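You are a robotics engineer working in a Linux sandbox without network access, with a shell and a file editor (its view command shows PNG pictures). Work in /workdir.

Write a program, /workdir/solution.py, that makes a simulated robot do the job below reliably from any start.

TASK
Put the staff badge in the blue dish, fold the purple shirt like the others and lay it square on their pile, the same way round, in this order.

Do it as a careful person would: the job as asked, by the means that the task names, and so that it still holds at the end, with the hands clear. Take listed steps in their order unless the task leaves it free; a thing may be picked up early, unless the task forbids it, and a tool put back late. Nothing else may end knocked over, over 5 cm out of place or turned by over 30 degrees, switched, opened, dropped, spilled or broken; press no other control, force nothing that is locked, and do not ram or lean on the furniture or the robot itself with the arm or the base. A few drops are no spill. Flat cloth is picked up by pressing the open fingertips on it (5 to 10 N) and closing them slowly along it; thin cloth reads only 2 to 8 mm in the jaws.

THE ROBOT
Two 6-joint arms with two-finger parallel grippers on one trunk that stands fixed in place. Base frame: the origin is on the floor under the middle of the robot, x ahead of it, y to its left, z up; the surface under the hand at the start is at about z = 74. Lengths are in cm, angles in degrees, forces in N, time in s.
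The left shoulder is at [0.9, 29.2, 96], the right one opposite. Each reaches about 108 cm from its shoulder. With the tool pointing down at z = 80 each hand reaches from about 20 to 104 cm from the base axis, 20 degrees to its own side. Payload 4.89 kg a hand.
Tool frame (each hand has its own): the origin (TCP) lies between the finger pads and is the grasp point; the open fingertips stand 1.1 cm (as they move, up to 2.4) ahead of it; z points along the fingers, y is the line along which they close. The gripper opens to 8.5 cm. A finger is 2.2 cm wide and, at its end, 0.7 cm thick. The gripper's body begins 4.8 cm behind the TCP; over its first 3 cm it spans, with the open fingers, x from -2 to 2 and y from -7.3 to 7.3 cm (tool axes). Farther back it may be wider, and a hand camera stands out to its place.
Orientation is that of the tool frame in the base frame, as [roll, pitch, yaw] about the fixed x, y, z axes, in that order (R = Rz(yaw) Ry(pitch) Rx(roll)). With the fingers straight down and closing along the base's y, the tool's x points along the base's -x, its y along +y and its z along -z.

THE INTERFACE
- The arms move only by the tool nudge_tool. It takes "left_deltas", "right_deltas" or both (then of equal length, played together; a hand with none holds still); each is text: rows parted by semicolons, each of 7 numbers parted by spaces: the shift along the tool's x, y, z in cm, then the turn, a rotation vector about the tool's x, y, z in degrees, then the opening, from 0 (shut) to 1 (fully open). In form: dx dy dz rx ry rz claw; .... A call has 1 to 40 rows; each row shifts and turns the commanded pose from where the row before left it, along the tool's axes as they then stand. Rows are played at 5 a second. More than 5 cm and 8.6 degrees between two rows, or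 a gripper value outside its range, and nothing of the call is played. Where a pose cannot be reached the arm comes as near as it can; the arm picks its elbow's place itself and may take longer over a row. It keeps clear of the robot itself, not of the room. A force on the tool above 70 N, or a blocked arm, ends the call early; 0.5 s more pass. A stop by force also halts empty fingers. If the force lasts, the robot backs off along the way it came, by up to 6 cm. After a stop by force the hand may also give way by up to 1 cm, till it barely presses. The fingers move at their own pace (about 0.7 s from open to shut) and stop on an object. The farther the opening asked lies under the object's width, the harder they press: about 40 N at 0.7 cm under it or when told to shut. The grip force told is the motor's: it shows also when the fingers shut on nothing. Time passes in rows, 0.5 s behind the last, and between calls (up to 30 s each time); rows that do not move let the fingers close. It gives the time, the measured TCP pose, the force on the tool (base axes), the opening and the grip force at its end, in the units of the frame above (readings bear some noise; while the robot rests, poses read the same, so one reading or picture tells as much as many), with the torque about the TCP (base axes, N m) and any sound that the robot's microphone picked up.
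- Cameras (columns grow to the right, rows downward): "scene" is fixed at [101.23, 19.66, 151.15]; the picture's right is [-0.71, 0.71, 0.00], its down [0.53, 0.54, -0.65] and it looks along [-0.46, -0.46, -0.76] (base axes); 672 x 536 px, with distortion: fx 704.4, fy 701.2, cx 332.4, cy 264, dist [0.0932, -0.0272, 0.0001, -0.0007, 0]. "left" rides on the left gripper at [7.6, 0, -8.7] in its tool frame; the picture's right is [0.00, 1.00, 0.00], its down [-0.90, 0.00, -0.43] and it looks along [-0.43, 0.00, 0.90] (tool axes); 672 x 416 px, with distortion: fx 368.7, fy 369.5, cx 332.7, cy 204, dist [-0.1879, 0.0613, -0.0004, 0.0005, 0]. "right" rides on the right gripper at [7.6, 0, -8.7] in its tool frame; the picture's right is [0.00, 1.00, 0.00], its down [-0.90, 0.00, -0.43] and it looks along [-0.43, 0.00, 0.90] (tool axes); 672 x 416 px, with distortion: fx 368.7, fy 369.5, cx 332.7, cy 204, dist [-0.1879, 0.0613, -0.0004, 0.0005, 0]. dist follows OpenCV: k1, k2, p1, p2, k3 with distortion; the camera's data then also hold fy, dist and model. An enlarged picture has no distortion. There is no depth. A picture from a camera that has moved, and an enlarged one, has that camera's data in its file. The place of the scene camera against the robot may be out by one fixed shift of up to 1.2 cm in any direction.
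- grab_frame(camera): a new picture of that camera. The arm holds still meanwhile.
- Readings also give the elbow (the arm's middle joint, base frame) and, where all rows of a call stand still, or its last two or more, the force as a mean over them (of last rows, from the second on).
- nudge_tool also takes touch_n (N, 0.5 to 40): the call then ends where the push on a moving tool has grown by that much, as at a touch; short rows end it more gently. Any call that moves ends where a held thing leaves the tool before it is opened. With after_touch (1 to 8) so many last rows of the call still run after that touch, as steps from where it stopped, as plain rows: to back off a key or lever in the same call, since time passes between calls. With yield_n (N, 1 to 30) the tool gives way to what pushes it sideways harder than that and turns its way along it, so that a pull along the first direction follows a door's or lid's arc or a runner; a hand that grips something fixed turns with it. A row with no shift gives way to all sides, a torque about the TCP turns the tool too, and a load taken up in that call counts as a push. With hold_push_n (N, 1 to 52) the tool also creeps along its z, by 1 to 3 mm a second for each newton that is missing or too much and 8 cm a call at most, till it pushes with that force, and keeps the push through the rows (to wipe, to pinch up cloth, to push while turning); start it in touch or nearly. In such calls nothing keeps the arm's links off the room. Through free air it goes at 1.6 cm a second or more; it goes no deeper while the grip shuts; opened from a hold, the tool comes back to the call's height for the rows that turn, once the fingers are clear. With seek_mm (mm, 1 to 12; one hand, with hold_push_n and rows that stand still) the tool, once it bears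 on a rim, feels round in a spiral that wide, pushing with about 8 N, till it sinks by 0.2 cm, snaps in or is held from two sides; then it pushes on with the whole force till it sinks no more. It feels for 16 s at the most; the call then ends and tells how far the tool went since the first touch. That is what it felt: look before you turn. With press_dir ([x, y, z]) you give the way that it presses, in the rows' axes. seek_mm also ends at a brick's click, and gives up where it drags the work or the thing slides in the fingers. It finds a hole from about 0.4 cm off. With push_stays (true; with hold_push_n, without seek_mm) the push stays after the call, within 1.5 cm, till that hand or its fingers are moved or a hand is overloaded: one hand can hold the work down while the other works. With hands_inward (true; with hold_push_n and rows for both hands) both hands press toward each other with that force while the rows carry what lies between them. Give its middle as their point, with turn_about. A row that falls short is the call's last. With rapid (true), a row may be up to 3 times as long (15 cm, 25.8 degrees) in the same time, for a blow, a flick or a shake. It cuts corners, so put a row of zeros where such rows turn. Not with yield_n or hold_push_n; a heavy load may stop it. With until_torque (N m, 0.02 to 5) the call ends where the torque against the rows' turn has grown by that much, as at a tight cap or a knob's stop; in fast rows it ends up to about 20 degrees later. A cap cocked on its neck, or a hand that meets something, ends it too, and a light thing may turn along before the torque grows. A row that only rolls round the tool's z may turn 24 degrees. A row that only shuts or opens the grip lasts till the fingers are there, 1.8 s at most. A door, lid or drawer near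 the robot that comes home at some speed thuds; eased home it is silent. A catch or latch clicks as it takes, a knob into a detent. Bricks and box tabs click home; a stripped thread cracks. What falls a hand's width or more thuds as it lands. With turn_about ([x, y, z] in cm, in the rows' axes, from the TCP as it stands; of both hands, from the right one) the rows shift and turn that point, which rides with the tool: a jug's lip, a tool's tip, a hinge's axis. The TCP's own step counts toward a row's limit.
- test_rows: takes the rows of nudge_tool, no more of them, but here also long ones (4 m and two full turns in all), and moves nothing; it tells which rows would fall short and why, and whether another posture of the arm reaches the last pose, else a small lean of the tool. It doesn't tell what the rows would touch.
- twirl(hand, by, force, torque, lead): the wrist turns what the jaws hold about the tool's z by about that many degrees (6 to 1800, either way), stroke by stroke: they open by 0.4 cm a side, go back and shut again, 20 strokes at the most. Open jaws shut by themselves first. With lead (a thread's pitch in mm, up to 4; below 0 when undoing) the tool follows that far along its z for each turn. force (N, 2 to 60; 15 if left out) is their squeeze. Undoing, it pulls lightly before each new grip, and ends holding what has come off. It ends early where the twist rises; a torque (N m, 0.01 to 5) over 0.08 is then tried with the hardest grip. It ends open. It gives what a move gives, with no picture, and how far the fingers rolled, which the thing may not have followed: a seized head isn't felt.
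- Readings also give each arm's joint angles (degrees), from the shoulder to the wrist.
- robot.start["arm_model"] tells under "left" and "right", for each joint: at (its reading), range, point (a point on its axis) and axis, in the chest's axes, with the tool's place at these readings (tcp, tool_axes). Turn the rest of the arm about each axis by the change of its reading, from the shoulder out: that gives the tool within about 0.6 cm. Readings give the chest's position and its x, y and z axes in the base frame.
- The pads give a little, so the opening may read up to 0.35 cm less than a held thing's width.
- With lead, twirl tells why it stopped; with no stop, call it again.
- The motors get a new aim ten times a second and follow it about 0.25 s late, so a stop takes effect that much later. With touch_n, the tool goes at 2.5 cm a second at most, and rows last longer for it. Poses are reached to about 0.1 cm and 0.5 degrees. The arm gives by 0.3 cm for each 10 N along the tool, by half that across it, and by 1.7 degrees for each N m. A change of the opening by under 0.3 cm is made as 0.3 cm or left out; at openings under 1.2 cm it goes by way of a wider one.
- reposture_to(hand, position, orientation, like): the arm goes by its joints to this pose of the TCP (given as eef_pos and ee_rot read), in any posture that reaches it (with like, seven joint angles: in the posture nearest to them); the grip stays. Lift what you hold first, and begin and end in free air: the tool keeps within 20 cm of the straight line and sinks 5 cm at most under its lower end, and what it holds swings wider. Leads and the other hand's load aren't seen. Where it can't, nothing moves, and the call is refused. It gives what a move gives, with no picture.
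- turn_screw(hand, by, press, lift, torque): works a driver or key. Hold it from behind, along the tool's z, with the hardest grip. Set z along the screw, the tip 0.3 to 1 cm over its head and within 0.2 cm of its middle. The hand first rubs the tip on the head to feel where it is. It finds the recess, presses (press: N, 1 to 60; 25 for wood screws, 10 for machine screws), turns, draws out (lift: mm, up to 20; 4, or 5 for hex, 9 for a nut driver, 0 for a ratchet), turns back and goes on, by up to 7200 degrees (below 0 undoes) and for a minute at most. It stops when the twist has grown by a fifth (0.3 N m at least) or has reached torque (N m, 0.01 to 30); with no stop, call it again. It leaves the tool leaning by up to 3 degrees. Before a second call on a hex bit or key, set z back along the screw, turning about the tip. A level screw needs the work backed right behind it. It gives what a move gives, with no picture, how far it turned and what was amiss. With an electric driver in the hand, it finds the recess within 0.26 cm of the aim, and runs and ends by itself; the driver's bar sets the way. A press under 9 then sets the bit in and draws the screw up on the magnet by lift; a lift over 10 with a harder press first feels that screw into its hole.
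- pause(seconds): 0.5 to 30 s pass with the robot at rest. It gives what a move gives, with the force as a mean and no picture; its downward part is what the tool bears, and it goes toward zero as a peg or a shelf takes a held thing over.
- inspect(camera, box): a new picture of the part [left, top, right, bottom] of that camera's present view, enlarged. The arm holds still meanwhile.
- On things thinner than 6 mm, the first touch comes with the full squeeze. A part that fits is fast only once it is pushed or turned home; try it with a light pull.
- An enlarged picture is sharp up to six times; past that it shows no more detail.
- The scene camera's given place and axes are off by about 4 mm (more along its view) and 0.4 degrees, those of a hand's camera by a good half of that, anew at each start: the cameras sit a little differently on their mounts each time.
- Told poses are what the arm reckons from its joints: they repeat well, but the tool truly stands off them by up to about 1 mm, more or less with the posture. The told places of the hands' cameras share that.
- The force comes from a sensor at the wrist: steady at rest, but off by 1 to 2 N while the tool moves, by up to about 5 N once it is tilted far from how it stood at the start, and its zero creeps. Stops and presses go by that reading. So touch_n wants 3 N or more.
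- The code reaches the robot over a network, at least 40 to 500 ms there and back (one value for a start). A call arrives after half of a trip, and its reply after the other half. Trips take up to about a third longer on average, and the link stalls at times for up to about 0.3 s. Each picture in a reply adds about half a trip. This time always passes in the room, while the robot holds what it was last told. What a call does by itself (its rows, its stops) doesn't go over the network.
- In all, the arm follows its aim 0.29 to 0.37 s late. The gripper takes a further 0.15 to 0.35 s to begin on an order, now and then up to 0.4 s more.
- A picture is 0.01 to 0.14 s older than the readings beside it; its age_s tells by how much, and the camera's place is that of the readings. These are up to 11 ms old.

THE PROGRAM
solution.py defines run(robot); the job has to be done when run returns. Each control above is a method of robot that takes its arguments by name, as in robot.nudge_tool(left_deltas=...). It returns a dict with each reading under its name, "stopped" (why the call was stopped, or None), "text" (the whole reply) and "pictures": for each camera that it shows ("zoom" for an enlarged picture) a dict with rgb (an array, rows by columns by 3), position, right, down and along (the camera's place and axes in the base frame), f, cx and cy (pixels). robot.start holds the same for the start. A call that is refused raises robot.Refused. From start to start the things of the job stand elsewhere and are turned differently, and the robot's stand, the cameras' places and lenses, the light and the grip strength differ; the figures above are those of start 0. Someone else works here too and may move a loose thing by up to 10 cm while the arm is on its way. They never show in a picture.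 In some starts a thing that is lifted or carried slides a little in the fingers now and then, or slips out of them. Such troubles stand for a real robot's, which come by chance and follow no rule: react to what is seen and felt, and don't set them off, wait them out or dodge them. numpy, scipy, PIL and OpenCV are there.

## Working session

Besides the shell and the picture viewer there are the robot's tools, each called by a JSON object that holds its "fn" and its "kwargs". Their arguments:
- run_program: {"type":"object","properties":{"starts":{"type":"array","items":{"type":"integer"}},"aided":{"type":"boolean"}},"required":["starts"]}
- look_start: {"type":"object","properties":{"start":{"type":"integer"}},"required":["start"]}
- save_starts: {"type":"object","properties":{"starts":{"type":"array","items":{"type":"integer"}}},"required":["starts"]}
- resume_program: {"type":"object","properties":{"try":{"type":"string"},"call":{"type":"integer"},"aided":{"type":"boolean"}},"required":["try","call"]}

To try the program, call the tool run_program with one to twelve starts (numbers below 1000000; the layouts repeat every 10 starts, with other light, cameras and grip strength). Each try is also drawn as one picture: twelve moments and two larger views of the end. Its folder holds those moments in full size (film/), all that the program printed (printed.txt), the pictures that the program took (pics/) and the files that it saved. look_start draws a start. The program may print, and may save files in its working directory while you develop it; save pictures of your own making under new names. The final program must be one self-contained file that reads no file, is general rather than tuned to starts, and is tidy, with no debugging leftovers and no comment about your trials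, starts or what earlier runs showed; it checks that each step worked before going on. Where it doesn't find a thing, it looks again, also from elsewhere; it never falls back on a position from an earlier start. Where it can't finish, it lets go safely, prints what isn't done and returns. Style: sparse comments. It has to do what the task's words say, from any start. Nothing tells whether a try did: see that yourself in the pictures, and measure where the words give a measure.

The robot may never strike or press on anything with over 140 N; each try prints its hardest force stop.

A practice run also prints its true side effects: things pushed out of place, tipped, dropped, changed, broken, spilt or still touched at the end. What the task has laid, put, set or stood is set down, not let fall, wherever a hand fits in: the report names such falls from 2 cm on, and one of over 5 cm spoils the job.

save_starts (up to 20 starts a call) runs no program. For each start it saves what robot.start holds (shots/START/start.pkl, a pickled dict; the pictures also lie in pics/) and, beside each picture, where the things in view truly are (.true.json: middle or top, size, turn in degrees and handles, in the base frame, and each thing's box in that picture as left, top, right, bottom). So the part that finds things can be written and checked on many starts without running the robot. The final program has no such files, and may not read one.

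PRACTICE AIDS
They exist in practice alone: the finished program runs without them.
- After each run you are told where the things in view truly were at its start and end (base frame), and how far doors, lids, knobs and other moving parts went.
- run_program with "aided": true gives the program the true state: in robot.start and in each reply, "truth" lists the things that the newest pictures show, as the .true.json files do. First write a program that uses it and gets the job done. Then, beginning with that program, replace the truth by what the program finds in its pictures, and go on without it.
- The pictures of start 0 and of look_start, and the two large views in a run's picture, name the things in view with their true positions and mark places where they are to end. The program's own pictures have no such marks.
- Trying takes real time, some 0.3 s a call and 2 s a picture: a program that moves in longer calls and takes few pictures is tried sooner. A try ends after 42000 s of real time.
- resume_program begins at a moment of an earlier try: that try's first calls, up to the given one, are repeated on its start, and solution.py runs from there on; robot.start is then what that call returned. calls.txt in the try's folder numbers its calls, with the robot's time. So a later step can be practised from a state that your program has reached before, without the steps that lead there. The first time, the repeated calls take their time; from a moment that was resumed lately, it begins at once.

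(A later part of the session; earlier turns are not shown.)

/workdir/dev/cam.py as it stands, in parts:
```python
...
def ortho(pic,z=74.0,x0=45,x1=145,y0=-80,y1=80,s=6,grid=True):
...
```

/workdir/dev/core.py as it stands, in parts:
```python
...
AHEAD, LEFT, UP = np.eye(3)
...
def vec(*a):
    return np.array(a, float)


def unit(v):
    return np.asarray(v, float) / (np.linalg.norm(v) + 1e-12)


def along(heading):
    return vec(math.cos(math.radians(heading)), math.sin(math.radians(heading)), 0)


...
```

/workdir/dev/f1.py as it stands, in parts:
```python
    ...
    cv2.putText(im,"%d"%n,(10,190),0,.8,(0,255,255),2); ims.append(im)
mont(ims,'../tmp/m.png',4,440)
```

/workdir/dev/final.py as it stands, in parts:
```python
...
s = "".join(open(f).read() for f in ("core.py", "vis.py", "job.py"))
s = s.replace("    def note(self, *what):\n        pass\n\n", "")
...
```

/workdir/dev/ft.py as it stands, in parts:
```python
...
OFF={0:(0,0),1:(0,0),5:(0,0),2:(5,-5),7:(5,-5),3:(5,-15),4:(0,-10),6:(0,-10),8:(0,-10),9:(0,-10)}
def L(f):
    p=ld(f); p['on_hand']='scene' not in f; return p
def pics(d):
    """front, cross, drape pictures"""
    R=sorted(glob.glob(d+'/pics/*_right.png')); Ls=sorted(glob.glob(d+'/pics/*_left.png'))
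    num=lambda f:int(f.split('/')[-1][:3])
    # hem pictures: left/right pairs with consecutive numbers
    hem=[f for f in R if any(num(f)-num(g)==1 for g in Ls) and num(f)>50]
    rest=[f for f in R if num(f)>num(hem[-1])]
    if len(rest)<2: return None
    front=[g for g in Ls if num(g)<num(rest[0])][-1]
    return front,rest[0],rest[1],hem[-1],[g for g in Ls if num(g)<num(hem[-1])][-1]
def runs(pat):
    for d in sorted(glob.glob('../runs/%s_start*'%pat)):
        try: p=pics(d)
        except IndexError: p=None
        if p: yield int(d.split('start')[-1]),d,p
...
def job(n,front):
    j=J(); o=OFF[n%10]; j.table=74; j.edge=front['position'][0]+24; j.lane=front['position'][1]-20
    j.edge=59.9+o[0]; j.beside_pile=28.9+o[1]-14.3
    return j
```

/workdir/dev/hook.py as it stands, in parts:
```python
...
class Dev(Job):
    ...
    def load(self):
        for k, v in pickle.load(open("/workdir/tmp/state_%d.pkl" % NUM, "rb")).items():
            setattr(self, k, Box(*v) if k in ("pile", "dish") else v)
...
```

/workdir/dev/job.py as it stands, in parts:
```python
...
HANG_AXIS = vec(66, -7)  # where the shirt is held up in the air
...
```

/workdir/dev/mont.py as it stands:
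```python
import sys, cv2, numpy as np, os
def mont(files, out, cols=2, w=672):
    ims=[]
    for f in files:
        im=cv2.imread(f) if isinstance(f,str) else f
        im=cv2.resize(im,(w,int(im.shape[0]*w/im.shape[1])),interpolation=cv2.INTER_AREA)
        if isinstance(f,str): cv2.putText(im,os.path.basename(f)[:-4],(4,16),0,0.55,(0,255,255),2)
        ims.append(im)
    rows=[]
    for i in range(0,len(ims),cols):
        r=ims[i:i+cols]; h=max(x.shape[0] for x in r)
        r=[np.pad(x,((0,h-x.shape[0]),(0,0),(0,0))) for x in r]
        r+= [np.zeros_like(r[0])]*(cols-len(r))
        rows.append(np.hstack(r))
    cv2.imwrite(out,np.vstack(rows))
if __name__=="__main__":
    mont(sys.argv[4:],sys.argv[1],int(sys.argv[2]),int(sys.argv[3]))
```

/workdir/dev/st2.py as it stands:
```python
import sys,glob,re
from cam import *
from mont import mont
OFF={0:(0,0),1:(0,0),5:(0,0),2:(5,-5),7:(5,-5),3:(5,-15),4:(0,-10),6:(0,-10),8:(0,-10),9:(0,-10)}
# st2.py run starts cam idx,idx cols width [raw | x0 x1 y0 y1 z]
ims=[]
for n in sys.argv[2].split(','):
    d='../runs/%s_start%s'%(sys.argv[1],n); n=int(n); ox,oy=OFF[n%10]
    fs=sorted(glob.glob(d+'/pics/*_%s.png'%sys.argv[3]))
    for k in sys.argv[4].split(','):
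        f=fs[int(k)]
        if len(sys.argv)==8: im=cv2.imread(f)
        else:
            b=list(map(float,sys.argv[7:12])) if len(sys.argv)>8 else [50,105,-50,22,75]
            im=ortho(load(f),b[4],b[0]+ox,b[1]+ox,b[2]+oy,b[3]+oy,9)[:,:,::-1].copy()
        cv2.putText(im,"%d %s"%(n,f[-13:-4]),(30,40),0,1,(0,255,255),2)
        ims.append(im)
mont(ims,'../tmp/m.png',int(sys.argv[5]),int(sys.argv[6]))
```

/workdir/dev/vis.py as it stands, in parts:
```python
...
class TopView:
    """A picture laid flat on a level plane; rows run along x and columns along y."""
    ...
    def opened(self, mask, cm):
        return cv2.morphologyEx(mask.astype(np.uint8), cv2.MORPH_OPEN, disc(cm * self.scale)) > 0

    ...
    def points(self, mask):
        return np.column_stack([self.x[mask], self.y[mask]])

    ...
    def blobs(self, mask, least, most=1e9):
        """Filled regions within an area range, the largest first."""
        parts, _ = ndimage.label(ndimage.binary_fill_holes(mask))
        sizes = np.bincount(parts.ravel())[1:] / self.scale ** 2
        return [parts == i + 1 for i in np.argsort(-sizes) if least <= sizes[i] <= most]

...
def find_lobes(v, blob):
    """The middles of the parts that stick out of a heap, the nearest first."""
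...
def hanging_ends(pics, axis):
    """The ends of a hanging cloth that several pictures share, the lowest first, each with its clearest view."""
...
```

```bash
cd /workdir/dev; diff job_v022.py job_v023.py | sed -n '/fold_on_table/,+0p;/def drape/,+6p' | head; grep -n -A4 "^def drape" job_v022.py; sed -n 511,534p job_v022.py | cut -c1-180; grep -h -E "side hang|corner" ../runs/02[23]_start*/printed.txt | grep -v true | cut -c1-125 | head -48; python3 st2.py 022 60,61,67,70,72,69 scene -8,-7,-6 6 300 raw
```

```text
>         self.crease = self.fold_on_table(self.take_side())
44:def drape(body, side):
45-    """The way of a held edge, as distances from its end and heights, that folds a hanging cloth under at body."""
46-    landing = 2 * body - side - 4
47-    return [(landing - 8, side + 15), (landing, side + 1), (body + 3, body + 3), (body - 2, body - 2.5),
48-            (16, 15.5), (9, 8.5), (4, 4.5), (0, 2.3)]
    def fold_on_table(self, grips):
        """Lifts the shirt by its side and drapes it chest up, the other side folded under; gives the crease's middle."""
        span = (self.tip("right") - self.tip("left"))[0] - 0.3
        start, held = (self.tip("left") + self.tip("right")) / 2, dict(self.rot)
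        grip = np.mean(list(grips.values()))
        crease = vec(self.edge + NEAR, self.beside_pile - 9.5, self.table) - span / 2 * along(SLANT)
        inward = along(SLANT + 90)
        body = grip + self.width_wanted / 2 + CREASE
        end = crease + (body - 2.4) * inward

        def both(mid, heading, roll=90, pull=UP):
            spots = {h: mid + SIDE[h] * span / 2 * along(heading) + pull * (grips[h] - grip) * roll / 90 for h in HANDS}
            return {"left": tips(spots["left"], turn(UP, heading - 180) @ held["left"] @ turn(UP, roll)),
                    "right": self.reaching("right", spots["right"], down(heading - 180))}

        path = [end - u * inward + z * UP for u, z in drape(body, grip + BODY / 2)]
        rise = vec(*start[:2], self.table + 40) + vec(-2, -14, 0)
        self.carry({"left": (self.pos["left"] + vec(0, -1, 5), held["left"] @ turn(UP, 30)), "right": (self.pos["right"] + vec(0, -1, 5),)},
                   both(start + vec(0, -7, 20), 180, 75), both(rise, 165), both(path[0], SLANT), {"rows": 2}, step=4, most=11)
        self.note("side hang")
        self.carry(*(both(p, SLANT) for p in path[1:4]), *(both(p, SLANT, 90, unit(p - crease)) for p in path[4:-1]), step=3, most=11)
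        self.note("side laid")
        self.let_go(HANDS, 3.5, 11)
        return crease
#70 t154 r4716 corner || l (59.5 2.7 74.6) w0.55 F(0.9 -1.8 1.7) | r (83.5 8.2 74.4) w0.48 F(-0.8 -0.4 5.4)
#74 t162 r5381 side hang || l (65.7 -2.2 128.3) w0.52 F(1.2 -1.2 -1.4) | r (77.4 -22.6 133.2) w0.41 F(0.4 1.0 0.1)
#71 t144 r3959 corner || l (59.4 4.2 74.5) w0.41 F(0.3 1.3 2.6) | r (83.3 7.7 74.6) w0.27 F(-0.9 -3.3 9.3)
#75 t152 r4469 side hang || l (65.5 -2.1 129.7) w0.41 F(-0.1 2.8 -3.5) | r (77.3 -22.5 132.7) w0.27 F(-1.0 -0.2 -0.1)
#70 t156 r4699 corner || l (64.5 -9.4 74.6) w0.44 F(3.7 -0.1 1.2) | r (88.7 -5.5 74.5) w0.31 F(-1.2 -2.8 7.8)
#74 t163 r5286 side hang || l (70.7 -17.7 129.3) w0.44 F(1.5 0.8 -0.6) | r (82.6 -38.4 132.5) w0.31 F(0.1 0.6 -0.1)
#70 t144 r3865 corner || l (59.4 5.5 74.6) w0.53 F(2.6 -2.0 4.3) | r (83.5 10.5 74.5) w0.68 F(0.0 -1.9 6.5)
#74 t152 r4389 side hang || l (65.5 -1.8 130.1) w0.48 F(-1.8 -1.1 1.5) | r (77.3 -22.4 134.2) w0.55 F(0.5 0.4 0.2)
#69 t137 r4196 corner || l (59.4 -6.3 74.4) w0.61 F(1.5 -1.6 2.3) | r (83.7 -3.1 74.5) w0.45 F(-1.0 -2.9 9.2)
#73 t144 r5005 side hang || l (65.6 -12.2 129.4) w0.48 F(0.4 1.7 -2.2) | r (77.6 -32.9 131.8) w0.38 F(0.0 0.2 -0.5)
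#71 t160 r3984 corner || l (64.3 -0.1 74.4) w0.44 F(1.3 0.6 0.2) | r (89.4 1.4 74.7) w0.52 F(-1.5 -2.0 6.6)
#75 t168 r4621 side hang || l (70.7 -7.3 130.8) w0.40 F(1.9 -2.0 -0.1) | r (83.1 -28.7 131.7) w0.44 F(-1.8 0.2 -0.4)
#70 t142 r4168 corner || l (59.5 -7.1 74.6) w0.52 F(2.7 -0.3 0.9) | r (84.2 -3.4 74.5) w0.60 F(-1.3 -1.2 7.6)
#74 t149 r4855 side hang || l (65.7 -12.5 129.0) w0.52 F(0.6 1.2 -0.3) | r (77.9 -33.6 132.0) w0.52 F(-0.7 0.8 -0.7)
#85 t194 r4788 corner || l (59.5 -5.7 74.6) w0.45 F(2.3 -3.0 2.6) | r (83.4 -1.0 74.4) w0.39 F(0.1 1.3 8.4)
#89 t202 r5337 side hang || l (65.6 -12.4 128.5) w0.39 F(1.6 1.4 -1.0) | r (77.3 -32.9 132.5) w0.39 F(-0.1 0.4 0.0)
#70 t164 r4586 corner || l (59.3 3.6 74.4) w0.40 F(2.5 0.4 2.8) | r (83.4 7.8 74.5) w0.29 F(-0.5 -1.9 7.9)
#74 t173 r5220 side hang || l (65.5 -2.3 129.3) w0.36 F(1.7 -1.1 0.3) | r (77.2 -22.9 132.8) w0.25 F(-0.5 0.1 -2.0)
#70 t141 r3832 corner || l (64.4 -0.1 74.5) w0.49 F(1.9 2.4 2.5) | r (89.4 4.7 74.7) w0.61 F(-3.1 -1.5 8.0)
#74 t148 r4365 side hang || l (70.6 -7.5 128.4) w0.49 F(-2.5 0.9 -2.1) | r (83.0 -28.8 132.5) w0.42 F(0.3 0.1 -2.2)
#82 t166 r3992 corner || l (59.5 -4.4 74.5) w0.36 F(0.1 -1.7 4.5) | r (83.7 -1.8 74.4) w0.40 F(-0.5 -0.8 6.6)
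#86 t173 r4518 side hang || l (65.8 -11.9 130.0) w0.36 F(0.9 0.4 2.2) | r (77.7 -32.7 132.1) w0.40 F(1.1 0.3 -0.4)
#70 t145 r4373 corner || l (59.4 -6.4 74.6) w0.44 F(0.4 -0.4 2.0) | r (83.8 -1.4 74.3) w0.48 F(-0.3 -1.2 5.6)
#74 t153 r5087 side hang || l (65.7 -12.2 129.3) w0.44 F(-1.0 1.2 -1.9) | r (77.6 -33.1 133.7) w0.44 F(0.1 0.4 -2.0)
#68 t162 r5803 corner || l (59.5 3.9 74.7) w0.43 F(-0.9 1.7 5.5) | r (83.8 6.6 74.7) w0.37 F(-0.5 -3.1 9.2)
#73 t172 r6581 side hang || l (65.1 -2.4 129.6) w0.40 F(-3.2 0.3 1.0) | r (77.1 -23.2 131.7) w0.25 F(-0.8 0.6 -0.6)
#70 t142 r5265 corner || l (59.5 5.4 74.5) w0.44 F(2.5 1.5 0.5) | r (84.1 7.9 74.8) w0.27 F(0.0 -0.3 10.2)
#75 t150 r5776 side hang || l (65.0 -2.7 131.3) w0.44 F(0.7 1.7 -2.4) | r (77.2 -23.7 132.9) w0.24 F(0.6 1.5 -0.5)
#68 t141 r5385 corner || l (64.4 0.6 74.6) w0.60 F(-2.5 -2.1 3.2) | r (88.7 5.3 74.7) w0.40 F(-1.3 -1.3 5.7)
#73 t149 r5999 side hang || l (70.1 -7.3 128.6) w0.56 F(-2.0 0.9 -0.9) | r (82.1 -28.0 132.5) w0.36 F(-1.1 0.2 -1.7)
#70 t158 r6300 corner || l (64.5 -10.3 74.5) w0.43 F(4.0 2.5 5.2) | r (88.2 -5.1 74.4) w0.31 F(-0.2 -1.6 9.3)
#75 t167 r6816 side hang || l (69.8 -17.4 127.6) w0.40 F(3.9 4.2 -2.1) | r (81.6 -37.7 132.0) w0.31 F(0.0 -0.2 -1.0)
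#68 t144 r5223 corner || l (59.3 -6.0 74.5) w0.72 F(0.5 -2.9 0.0) | r (82.8 -0.3 74.4) w0.43 F(0.3 -0.2 6.6)
#73 t152 r5855 side hang || l (65.0 -12.5 128.5) w0.65 F(-3.6 -2.1 -1.5) | r (76.5 -32.5 133.6) w0.40 F(0.1 1.4 -1.6)
#68 t161 r5857 corner || l (59.4 3.4 74.6) w0.48 F(1.2 3.1 1.5) | r (83.2 8.4 74.6) w0.41 F(-0.4 -2.5 8.5)
#73 t171 r6541 side hang || l (65.0 -2.0 128.1) w0.44 F(3.0 2.1 -4.4) | r (76.7 -22.5 132.4) w0.33 F(-0.6 0.8 -0.4)
#68 t149 r5425 corner || l (59.4 -8.2 74.4) w0.55 F(-3.1 -3.9 -2.8) | r (83.8 -1.6 74.3) w0.44 F(0.1 -1.1 6.9)
#73 t158 r6046 side hang || l (65.0 -12.2 127.2) w0.48 F(-0.7 -3.8 -2.7) | r (77.0 -33.1 133.1) w0.39 F(-1.2 1.0 -0.2)
#79 t167 r5919 corner || l (64.5 -3.5 74.5) w0.43 F(2.4 0.3 3.3) | r (88.7 3.7 74.5) w0.41 F(-0.3 0.1 4.8)
#84 t175 r6509 side hang || l (70.1 -7.4 127.2) w0.43 F(3.2 -1.1 -0.9) | r (81.9 -28.2 133.7) w0.36 F(0.7 2.1 -2.1)
#69 t138 r5380 corner || l (59.4 -6.9 74.4) w0.40 F(1.3 -5.3 1.9) | r (83.4 -3.7 74.6) w0.40 F(0.0 -1.1 12.2)
#74 t146 r5952 side hang || l (65.0 -12.6 128.7) w0.40 F(-0.2 -5.3 -2.9) | r (76.8 -33.1 131.3) w0.36 F(-0.2 0.5 -1.0)
#70 t142 r5047 corner || l (59.4 -2.4 74.5) w0.49 F(2.1 0.4 -1.2) | r (83.7 -0.7 74.4) w0.41 F(0.0 -1.7 7.6)
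#76 t151 r5728 side hang || l (64.9 -13.1 132.2) w0.49 F(0.2 -2.6 -2.1) | r (77.0 -33.9 133.3) w0.35 F(0.6 -0.2 -0.3)
#69 t139 r5392 corner || l (64.4 -6.2 74.4) w0.53 F(-1.0 -0.8 3.2) | r (89.0 -4.7 74.5) w0.42 F(-1.6 -1.9 9.3)
#75 t148 r6061 side hang || l (70.0 -17.3 131.8) w0.49 F(-2.5 -1.7 -1.0) | r (82.2 -38.4 132.4) w0.34 F(-0.8 0.5 -0.7)
#80 t176 r5936 corner || l (59.4 -8.7 74.5) w0.62 F(-1.1 0.2 2.5) | r (84.3 -3.3 74.4) w0.59 F(-0.6 -2.2 6.9)
#85 t186 r6640 side hang || l (65.2 -12.5 127.2) w0.51 F(-2.0 -1.1 0.4) | r (77.4 -33.8 131.9) w0.51 F(1.3 0.1 -0.9)
```

View /workdir/tmp/m.png

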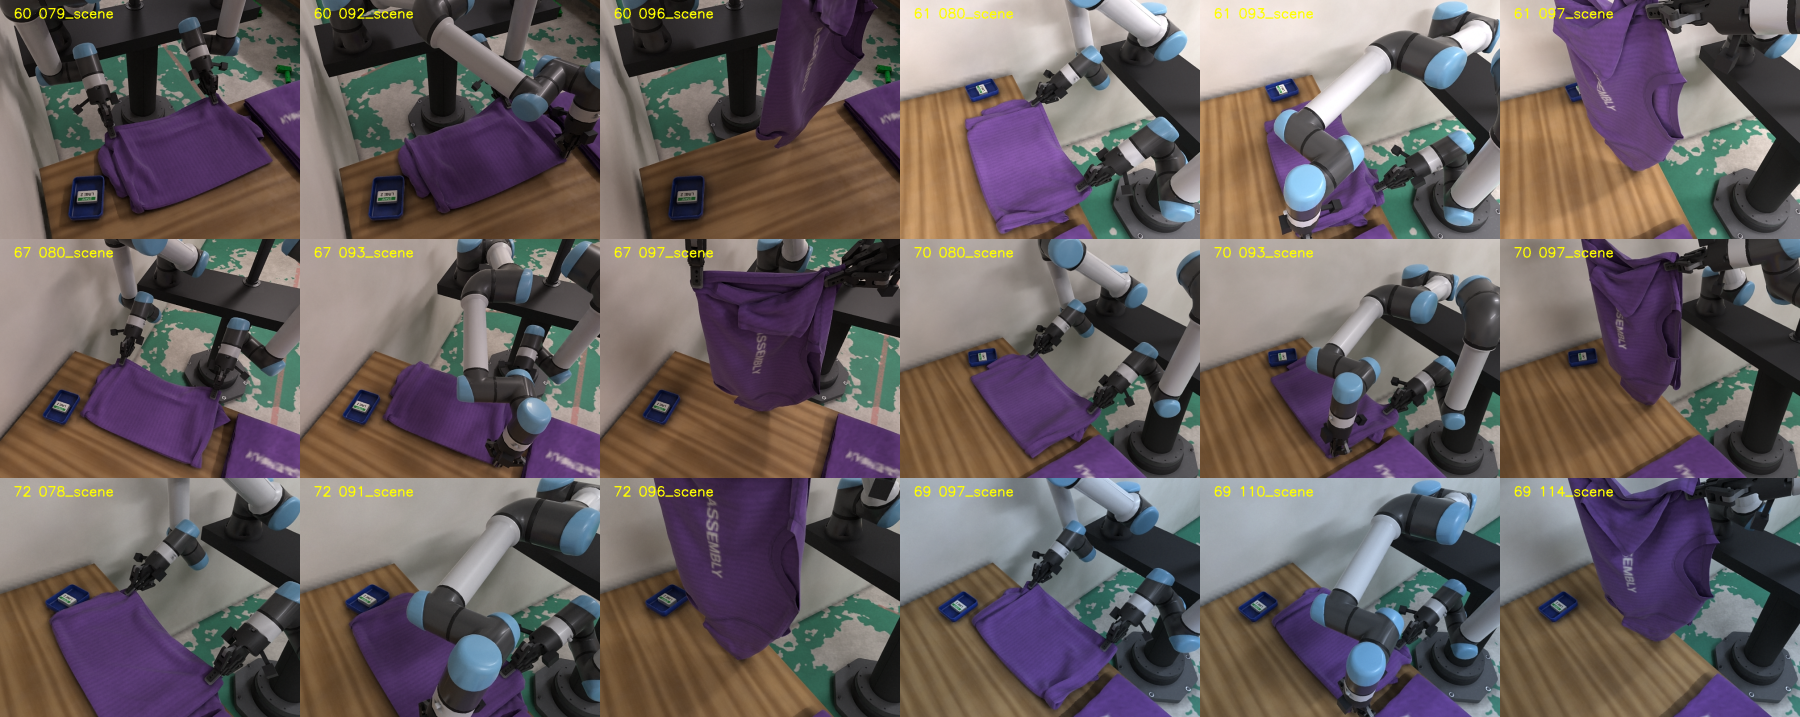

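```bash
cd /workdir/dev; cat > f3.py <<'E'
from ft import *
import re
rows={int(r[0]):r for r in np.load('../tmp/rows.npy')}
num=lambda s:np.array(re.findall(r'-?\d+\.\d+',s),float)
for d in sorted(glob.glob('../runs/02[23]_start*')):
    n=int(d.split('start')[-1]); T=open(d+'/printed.txt').read().split('\n')
    if n not in rows: continue
    def at(k):
        i=[i for i,l in enumerate(T) if re.search(r'r\d+ '+k,l)][0]
        a=num(T[i].split('||')[1]); tr=num(T[i+1])[:15].reshape(5,3) if 'true' in T[i+1] else None
        return a[:3],a[7:10],tr,a[3],a[10]
    l,r,tr,wl,wr=at('corner'); o=OFF[n%10]
    out="%d s0 %.1f c %4.1f w %.2f %.2f"%(n,rows[n][8],rows[n][13],wl,wr)
    if tr is not None: out+=" | grip-neck y: L %.1f R %.1f neck z %.1f"%(l[1]-tr[4,1],r[1]-tr[4,1],tr[4,2])
    l,r,tr,_,_=at('side hang')
    out+=" dz %.1f z %.1f"%(l[2]-r[2],(l[2]+r[2])/2-74)
    if tr is not None:
        m=(l+r)/2; m[2]=74; A=np.array([along(120),along(210),UP]); q=(tr-m)@A.T
        out+=" | hem %s cuff %s neck %s"%(q[np.argmin(q[:2,2])],q[2+np.argmin(q[2:4,2])],q[4])
    print(out)
E
python3 f3.py
```

```text
60 s0 -15.2 c -7.1 w 0.55 0.48 | grip-neck y: L 16.3 R 21.8 neck z 66.5 dz -4.9 z 56.8 | hem [15.7  0.7 12.7] cuff [6.5 0.6 1.9] neck [17.1 -5.9 37.6]
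61 s0 -14.9 c -1.7 w 0.41 0.27 | grip-neck y: L 15.9 R 19.4 neck z 66.1 dz -3.0 z 57.2 | hem [15.8  1.3 12.8] cuff [7.8 0.8 1.3] neck [18.9 -0.1 37.7]
63 s0 -16.5 c -6.3 w 0.44 0.31 | grip-neck y: L 16.2 R 20.1 neck z 66.7 dz -3.2 z 56.9 | hem [15.2  1.3 13.5] cuff [ 5.5 -0.1  1.8] neck [18.5 -2.7 37.4]
65 s0 -17.1 c -7.8 w 0.53 0.68 | grip-neck y: L 15.7 R 20.7 neck z 66.1 dz -4.1 z 58.1 | hem [12.6  3.2 12. ] cuff [6.6 1.2 2.8] neck [19.2 -1.4 38.6]
66 s0 -15.4 c -4.8 w 0.61 0.45 | grip-neck y: L 16.6 R 19.8 neck z 65.8 dz -2.4 z 56.6 | hem [17.8  0.1 14.1] cuff [ 6.9 -0.   1.9] neck [13.5 -6.4 38. ]
67 s0 -18.1 c -9.6 w 0.44 0.52 | grip-neck y: L 19.2 R 20.7 neck z 64.9 dz -0.9 z 57.2 | hem [13.4  0.1 12.3] cuff [ 5.1 -0.4  0.7] neck [14.4 -7.7 36.1]
68 s0 -16.5 c -8.7 w 0.52 0.60 | grip-neck y: L 17.3 R 21.0 neck z 67.0 dz -3.0 z 56.5 | hem [14.5  0.4 13.8] cuff [ 5.1 -1.   1.5] neck [16.  -5.1 36.8]
69 s0 -15.4 c -1.5 w 0.45 0.39 | grip-neck y: L 15.0 R 19.7 neck z 67.0 dz -4.0 z 56.5 | hem [17.4  1.2 13.2] cuff [9.6 1.3 1.9] neck [19.2 -1.2 38.5]
70 s0 -14.3 c -0.1 w 0.40 0.29 | grip-neck y: L 15.3 R 19.5 neck z 66.7 dz -3.5 z 57.1 | hem [17.5 -0.7 13.7] cuff [8.4 1.4 1.6] neck [17.8 -3.  38.4]
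72 s0 -16.0 c -7.3 w 0.49 0.61 | grip-neck y: L 16.3 R 21.1 neck z 67.5 dz -4.1 z 56.4 | hem [16.1  1.2 14. ] cuff [7.3 0.5 1.5] neck [18.1 -3.8 37.2]
74 s0 -16.2 c -9.5 w 0.36 0.40 | grip-neck y: L 17.0 R 19.6 neck z 64.8 dz -2.1 z 57.1 | hem [16.5  0.6 13.4] cuff [5.3 0.1 1.3] neck [18.2 -4.5 36.7]
78 s0 -17.1 c -8.6 w 0.44 0.48 | grip-neck y: L 16.4 R 21.4 neck z 66.2 dz -4.4 z 57.5 | hem [14.2  1.7 12.6] cuff [5.  0.4 1.9] neck [18.9 -1.8 36.9]
80 s0 -14.0 c -3.0 w 0.43 0.37 | grip-neck y: L 17.5 R 20.2 neck z 65.7 dz -2.1 z 56.6
81 s0 -13.2 c -1.1 w 0.44 0.27 | grip-neck y: L 19.0 R 21.5 neck z 64.6 dz -1.6 z 58.1
82 s0 -12.6 c -0.8 w 0.60 0.40 | grip-neck y: L 15.9 R 20.6 neck z 66.9 dz -3.9 z 56.6
83 s0 -15.1 c -1.7 w 0.43 0.31 | grip-neck y: L 16.0 R 21.2 neck z 66.9 dz -4.4 z 55.8
84 s0 -15.3 c -6.9 w 0.72 0.43 | grip-neck y: L 15.3 R 21.0 neck z 66.1 dz -5.1 z 57.1
85 s0 -15.6 c -5.3 w 0.48 0.41 | grip-neck y: L 14.9 R 19.9 neck z 66.4 dz -4.3 z 56.2
86 s0 -16.1 c -9.1 w 0.55 0.44 | grip-neck y: L 16.0 R 22.6 neck z 66.4 dz -5.9 z 56.2
87 s0 -16.0 c -4.9 w 0.43 0.41 | grip-neck y: L 13.6 R 20.8 neck z 68.2 dz -6.5 z 56.4
88 s0 -14.8 c -3.7 w 0.40 0.40 | grip-neck y: L 16.7 R 19.9 neck z 65.9 dz -2.6 z 56.0
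89 s0 -17.7 c -6.5 w 0.49 0.41 | grip-neck y: L 20.4 R 22.1 neck z 64.8 dz -1.1 z 58.8
93 s0 -14.4 c -7.5 w 0.53 0.42 | grip-neck y: L 19.2 R 20.7 neck z 64.6 dz -0.6 z 58.1
96 s0 -16.2 c -8.0 w 0.62 0.59 | grip-neck y: L 15.0 R 20.4 neck z 67.1 dz -4.7 z 55.6
```

```bash
cd /workdir/dev; cat > f4.py <<'E'
from ft import *
rows={int(r[0]):r for r in np.load('../tmp/rows.npy')}
ims=[]
for n,d,(fr,cr,dr,hr,hl) in runs('02[234]'):
    if n not in rows: continue
    j=job(n,L(fr)); r=rows[n]
    im=ortho(L(cr),75.2,j.edge-2,j.edge+29,j.lane+11,j.lane+31,10,False)[:,:,::-1].copy()
    im=cv2.convertScaleAbs(im,alpha=190/np.percentile(im[100:250,100:,0],90))
    y=min(r[2],j.beside_pile-3.4-j.lane); x=r[6]-2.4
    for k in (-3,1): cv2.rectangle(im,(int((31-y-k)*10)-2,int((29-x)*10)-11),(int((31-y-k)*10)+2,int((29-x)*10)+11),(0,0,255),1)
    cv2.putText(im,"%d c%.0f"%(n,r[13]),(70,300),0,.7,(0,255,255),2); ims.append((r[13],im))
mont([i for _,i in sorted(ims,key=lambda a:a[0])],'../tmp/m.png',9,200)
E
python3 f4.py; for n in 100 103 110 108 104; do python3 - <<E
import re
T=[l.split() for l in open('/workdir/runs/024_start$n/calls.txt') if l[0].isdigit()]
i=[k for k,l in enumerate(T) if l[3]=='grab_frame'][-3]
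print($n,[round(float(b[1])-float(a[1]),1) for a,b in zip(T[i-1:i+14],T[i:i+15])])
E
done
```

```text
100 [0.4, 6.4, 6.4, 2.5, 1.9, 2.3, 2.3, 2.3, 2.3, 2.8, 2.7, 2.7, 2.4, 2.5, 4.4]
103 [0.3, 6.0, 5.1, 2.3, 2.0, 2.2, 2.1, 2.1, 2.0, 2.5, 2.5, 2.5, 2.2, 2.3, 5.0]
110 [0.3, 6.1, 5.4, 2.4, 1.7, 2.3, 2.1, 2.3, 2.1, 2.6, 2.5, 2.5, 2.1, 2.4, 4.4]
108 [0.2, 5.9, 5.2, 2.0, 1.6, 1.9, 2.2, 2.1, 2.0, 2.4, 2.5, 2.4, 2.0, 2.1, 4.2]
104 [0.2, 5.5, 5.3, 2.3, 1.7, 2.1, 2.1, 2.0, 2.1, 2.5, 2.5, 2.5, 2.2, 2.3, 4.1]
```

View /workdir/tmp/m.png

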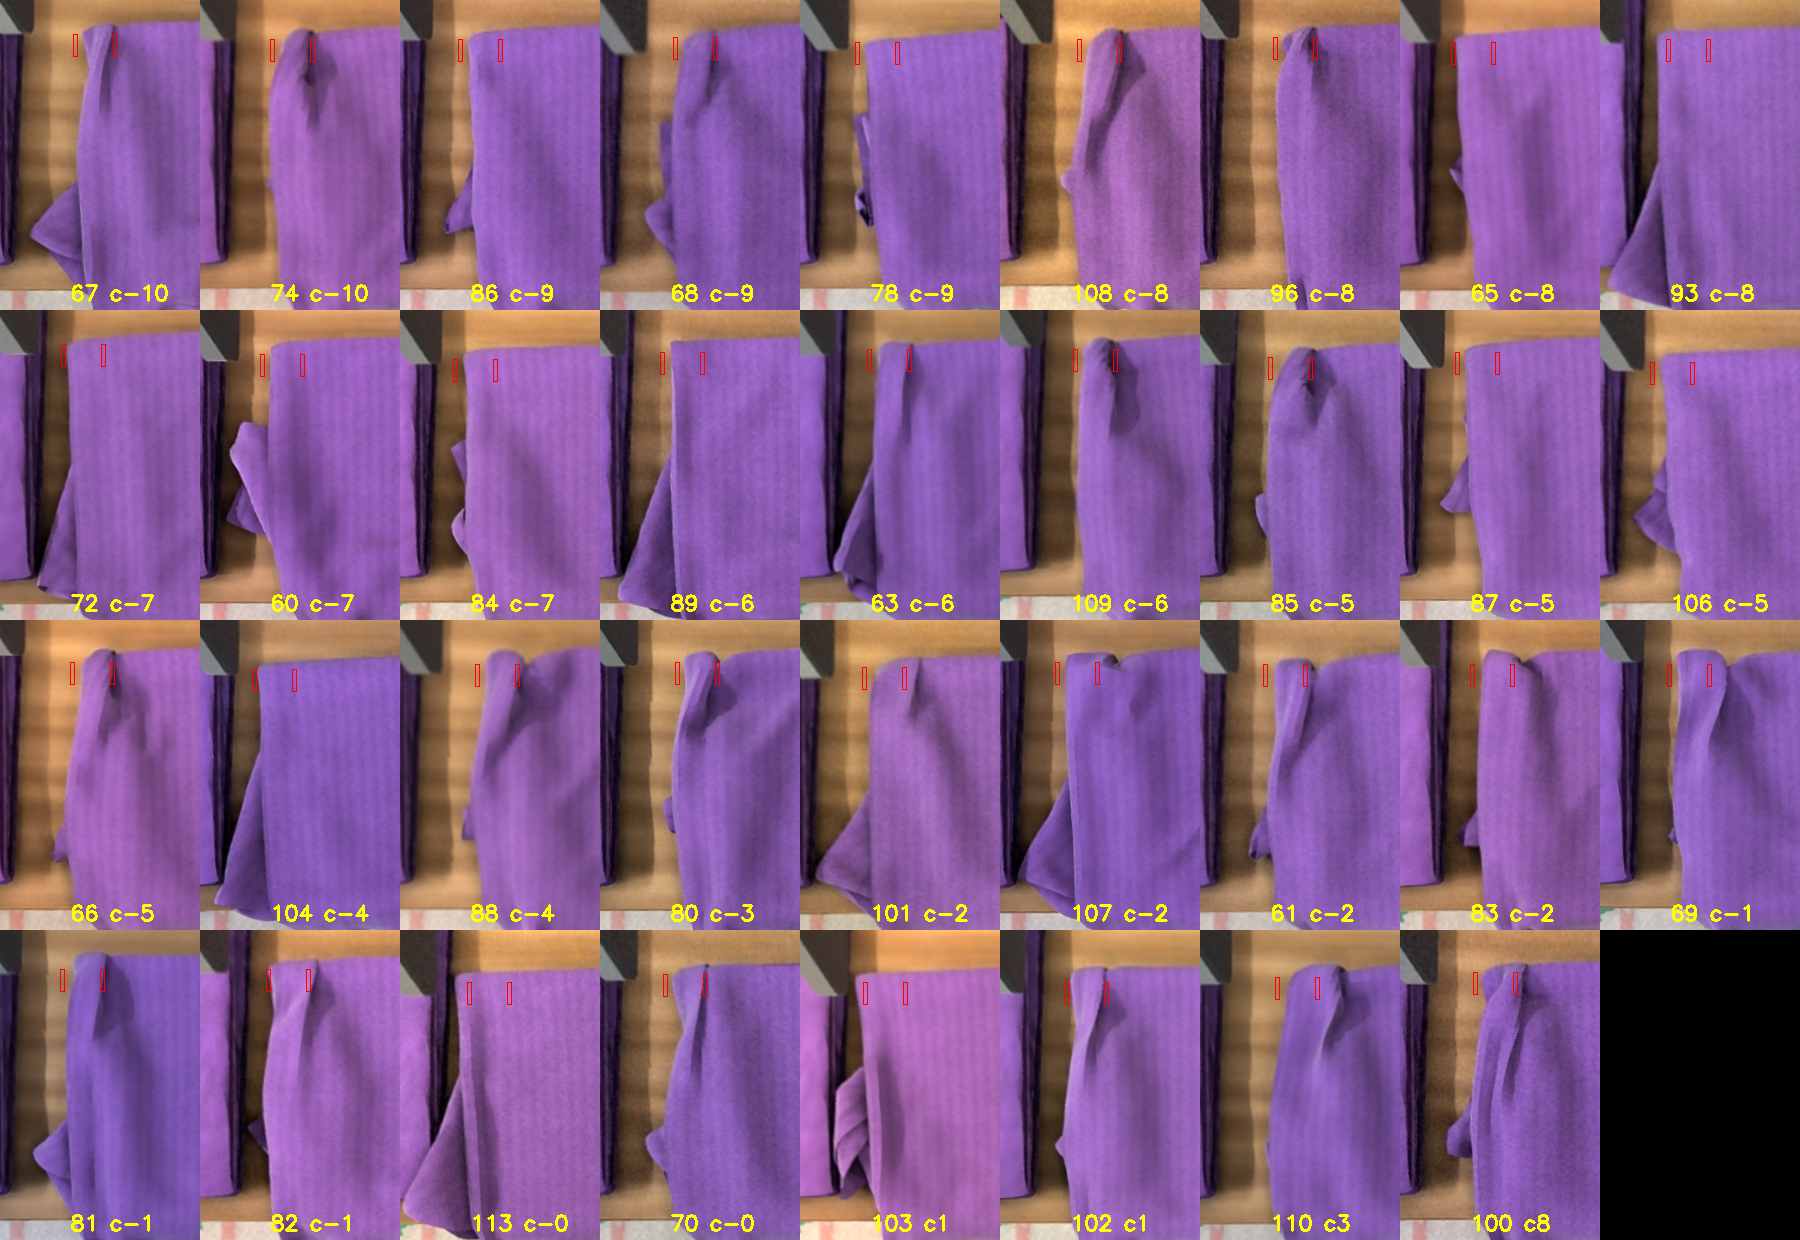

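```bash
cd /workdir/dev; cat > f5.py <<'E'
from ft import *
ims=[]
num=lambda f:int(f.split('/')[-1][:3])
for d in sorted(glob.glob('../runs/024_start*'))+sorted(glob.glob('../runs/023_start*'))[:6]:
    n=int(d.split('start')[-1]); o=vec(*OFF[n%10])
    Ls=sorted(glob.glob(d+'/pics/*_left.png')); first_hang=[f for f in Ls if num(f)>30 and L(f)['along'][2]>-.4][0]
    f=[f for f in sorted(glob.glob(d+'/pics/*_right.png')) if num(f)<num(first_hang)][-1]
    p=L(f); v=TopView(p,75.5,((60.4+o[0],115+o[0]),(-58.5+o[1],14.6+o[1]))); b=v.blobs(v.opened(v.cloth,.5),150)[0]
    sp=find_lobes(v,b); s=sp[0]+1.3*unit(sp[0]-v.points(b).mean(0))-o
    print(n,s,sp[0]-o,len(sp))
    im=ortho(p,75.5,66+o[0],96+o[0],-28+o[1],2+o[1],10,False)[:,:,::-1].copy()
    im=cv2.convertScaleAbs(im,alpha=1.35)
    for k in (-2.25,2.25): cv2.rectangle(im,(int((2-s[1]-k)*10)-2,int((96-s[0])*10)-11),(int((2-s[1]-k)*10)+2,int((96-s[0])*10)+11),(0,0,255),1)
    cv2.putText(im,str(n),(10,290),0,.7,(0,255,255),2); ims.append(im)
mont(ims,'../tmp/m.png',6,300)
E
python3 f5.py; grep -h -E "lobes|tips|span" ../runs/023_start*/printed.txt | cut -c1-250 | sed -e 's/|| l .*| r/r/' | head -40; ls ../runs/024_start105/film
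```

```text
100 [78.6 -9.4] [ 79.4 -10.5] 1
101 [78.2 -9.6] [ 79.  -10.6] 1
102 [78.2 -9. ] [ 79.  -10.1] 1
103 [78.3 -9.6] [ 79.1 -10.7] 1
104 [78.5 -9.3] [ 79.3 -10.4] 1
105 [78.9 -9.7] [ 79.7 -10.8] 1
106 [78.3 -9.6] [ 79.  -10.7] 1
107 [78.4 -9.7] [ 79.1 -10.8] 1
108 [ 78.9 -10. ] [ 79.6 -11.1] 1
109 [78.9 -9.7] [ 79.6 -10.8] 1
110 [78.3 -9.3] [ 79.  -10.3] 1
113 [78.1 -9.4] [ 78.8 -10.5] 1
80 [78.4 -9.5] [ 79.2 -10.6] 1
81 [78.6 -9.2] [ 79.4 -10.3] 1
82 [78.4 -9.6] [ 79.1 -10.6] 1
83 [78.6 -9.5] [ 79.3 -10.6] 1
84 [78.1 -9.7] [ 78.9 -10.8] 1
85 [78.3 -9.5] [ 79.  -10.6] 1
#26 t56 r158 lobes ((79.2 -10.6)) (78.4 -9.5) r (74.4 -11.5 113.8) w8.49 F(0.2 0.1 0.2)
#38 t80 r1364 tips (((67.0 -15.4 101.0) 9.0 -82.6) ((74.0 -4.8 107.6) 9.0 -91.8)) r (66.0 -6.9 170.0) w0.40 F(-4.8 2.3 -0.5)
#44 t94 r2195 span 62.6 r (71.9 -44.1 134.2) w0.40 F(-2.0 3.0 -1.1)
#27 t51 r155 lobes ((79.3 -10.3)) (78.6 -9.2) r (74.9 -11.2 113.7) w8.52 F(0.1 0.3 -0.5)
#39 t71 r1302 tips (((64.5 -15.6 101.0) 9.0 -103.3) ((74.3 -6.6 109.1) 9.0 -91.5)) r (66.0 -6.9 169.9) w0.48 F(1.5 6.7 -2.4)
#45 t83 r2064 span 60.9 r (72.0 -43.4 134.1) w0.48 F(0.0 7.5 1.0)
#26 t47 r124 lobes ((84.0 -15.6)) (83.3 -14.6) r (77.9 -16.7 113.9) w8.52 F(0.3 -0.3 0.0)
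#38 t68 r1150 tips (((67.1 -16.4 100.6) 9.0 -99.9) ((76.1 -5.3 107.1) 9.0 -88.2)) r (66.0 -6.9 170.0) w0.40 F(-1.9 -1.8 -3.2)
#44 t80 r1811 span 63.8 r (77.0 -47.0 134.2) w0.44 F(-1.6 2.4 -1.6)
#27 t54 r450 lobes ((84.3 -25.5)) (83.6 -24.4) r (79.8 -26.6 113.7) w8.53 F(0.1 0.2 -0.3)
#39 t78 r1702 tips (((64.5 -16.5 101.7) 9.0 -102.4) ((74.5 -9.4 109.9) 5.2 -90.6)) r (65.9 -7.0 169.9) w0.37 F(0.0 -5.6 -1.2)
#45 t92 r2748 span 61.6 r (76.9 -55.9 134.0) w0.40 F(0.1 1.9 -0.6)
#26 t49 r137 lobes ((78.9 -20.8)) (78.2 -19.7) r (74.1 -21.7 113.6) w8.52 F(0.0 -0.3 0.0)
#38 t69 r1112 tips (((65.0 -15.4 100.3) 9.0 -102.5) ((75.1 -6.4 106.4) 9.0 -89.9)) r (66.0 -7.0 169.9) w0.53 F(0.1 0.4 -6.3)
#44 t83 r1873 span 63.8 r (72.1 -53.6 134.2) w0.43 F(0.1 4.7 -2.8)
#26 t56 r171 lobes ((79.0 -10.6)) (78.3 -9.5) r (74.2 -11.7 113.7) w8.51 F(0.4 0.2 0.1)
#38 t80 r1327 tips (((61.2 -13.1 100.8) 5.5 -108.1) ((74.5 -4.9 107.0) 6.0 -91.1)) r (66.0 -7.0 169.9) w0.48 F(-0.8 -2.1 1.3)
#44 t94 r2104 span 62.7 r (72.0 -43.1 134.1) w0.48 F(-1.0 2.8 0.2)
#26 t51 r136 lobes ((79.2 -20.7)) (78.5 -19.7) r (74.6 -21.7 113.6) w8.51 F(0.4 0.3 -1.1)
#38 t72 r1193 tips (((65.4 -15.0 100.8) 9.0 -102.2) ((74.3 -7.3 108.1) 9.0 -91.1)) r (66.0 -7.0 170.0) w0.37 F(-1.9 -2.2 2.4)
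#44 t86 r1917 span 61.0 r (71.9 -53.0 133.9) w0.37 F(-2.5 3.1 2.1)
#27 t52 r145 lobes ((84.0 -15.7)) (83.3 -14.6) r (77.9 -16.6 113.9) w8.52 F(-0.3 -0.4 -0.4)
#39 t73 r1196 tips (((61.2 -11.4 99.6) 5.5 -69.2) ((75.4 -10.7 106.2) 2.2 -89.4)) r (66.0 -7.0 170.0) w0.55 F(2.8 1.0 -2.8)
#45 t88 r2018 span 64.3 r (76.9 -50.0 134.0) w0.43 F(0.1 3.5 -1.3)
#26 t47 r134 lobes ((79.3 -20.6)) (78.5 -19.5) r (74.7 -21.7 113.7) w8.48 F(0.1 0.1 -0.6)
#38 t67 r1161 tips (((62.3 -14.0 101.2) 6.8 -106.4) ((74.2 -5.8 107.3) 5.2 -91.5)) r (66.0 -6.9 169.8) w0.40 F(-0.1 2.2 -0.7)
#44 t79 r1894 span 61.4 r (72.1 -53.6 134.1) w0.40 F(-0.2 4.3 -0.6)
#27 t50 r139 lobes ((79.0 -20.4)) (78.3 -19.3) r (74.4 -21.2 113.6) w8.48 F(0.4 -0.4 -0.2)
#39 t71 r1104 tips (((64.1 -15.5 100.2) 9.0 -103.4) ((73.8 -7.6 107.0) 9.0 -91.9)) r (65.9 -6.9 170.0) w0.49 F(1.1 -1.3 1.1)
#45 t84 r1807 span 64.8 r (71.9 -54.0 134.1) w0.49 F(1.5 2.3 0.2)
#27 t49 r458 lobes ((84.3 -25.2)) (83.6 -24.1) r (79.9 -26.5 113.6) w8.51 F(0.2 -0.3 0.3)
#39 t68 r1371 tips (((61.2 -13.5 99.8) 5.5 -69.9) ((76.9 -8.6 107.1) 3.8 -87.2)) r (65.9 -7.2 170.0) w0.53 F(1.7 -1.3 1.0)
#45 t80 r2075 span 61.6 r (77.0 -55.9 134.0) w0.57 F(-0.7 2.9 1.0)
#38 t72 r237 lobes ((79.4 -20.8)) (78.7 -19.7) r (74.8 -21.8 113.7) w8.50 F(0.1 -0.3 -0.3)
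#50 t95 r1455 tips (((65.2 -14.1 101.3) 9.0 -103.0) ((76.0 -5.7 107.1) 7.8 -88.3)) r (65.9 -7.1 170.0) w0.39 F(5.5 0.8 -0.6)
#56 t110 r2356 span 63.7 r (72.1 -54.7 134.0) w0.39 F(2.0 2.7 0.2)
00_0s.png
01_13s.png
02_21s.png
03_35s.png
04_45s.png
05_57s.png
06_64s.png
07_76s.png
08_89s.png
09_102s.png
10_107s.png
11_113s.png
```

View /workdir/tmp/m.png

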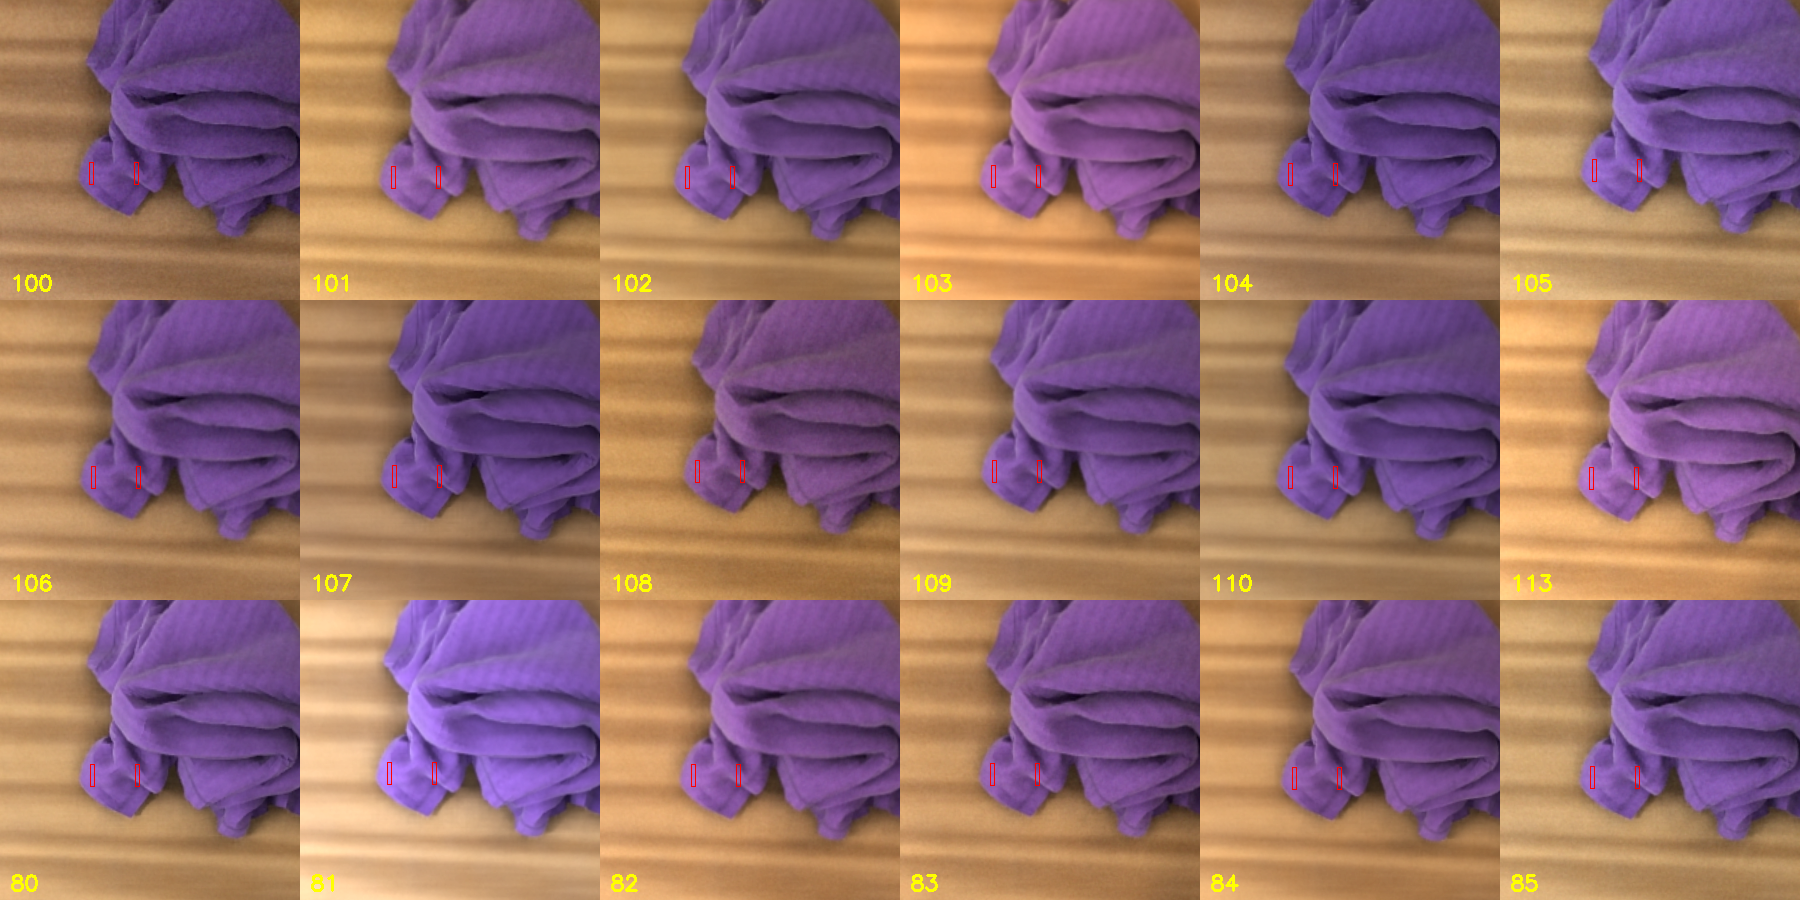

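```bash
cd /workdir/dev; python3 - <<'E'
import cv2,glob
from mont import mont
fs=['../runs/024_start105/film/%s'%f for f in ('05_57s.png','06_64s.png','09_102s.png','10_107s.png')]
ims=[cv2.imread(f) for f in fs]
from ft import *
for n in (104,106):
    d='../runs/024_start%d'%n
    Ls=sorted(glob.glob(d+'/pics/*_left.png')); ims.append(cv2.resize(cv2.imread([f for f in Ls if int(f.split('/')[-1][:3])>30 and L(f)['along'][2]>-.4][0]),ims[0].shape[1::-1]))
mont(ims,'../tmp/m.png',3,600)
Ls=sorted(glob.glob('../runs/024_start105/pics/*_left.png'))[3:]
for k in range(0,15,3): print(hanging_ends([L(f) for f in Ls[k:k+3]],HANG_AXIS))
E
sed -n 26,34p ../runs/024_start105/calls.txt;  sed -n 26,34p ../runs/024_start106/calls.txt
```

```text
[]
[]
[]
[]
[]
26 51.8 s nudge_tool
27 52.0 s grab_frame
28 55.0 s nudge_tool
29 57.4 s nudge_tool
30 59.7 s nudge_tool
31 61.5 s nudge_tool
32 63.9 s nudge_tool
33 66.7 s nudge_tool
34 69.2 s nudge_tool
26 50.4 s grab_frame
27 53.4 s nudge_tool
28 55.9 s nudge_tool
29 58.2 s nudge_tool
30 60.1 s nudge_tool
31 62.7 s nudge_tool
32 65.5 s nudge_tool
33 68.0 s nudge_tool
34 68.2 s grab_frame
```

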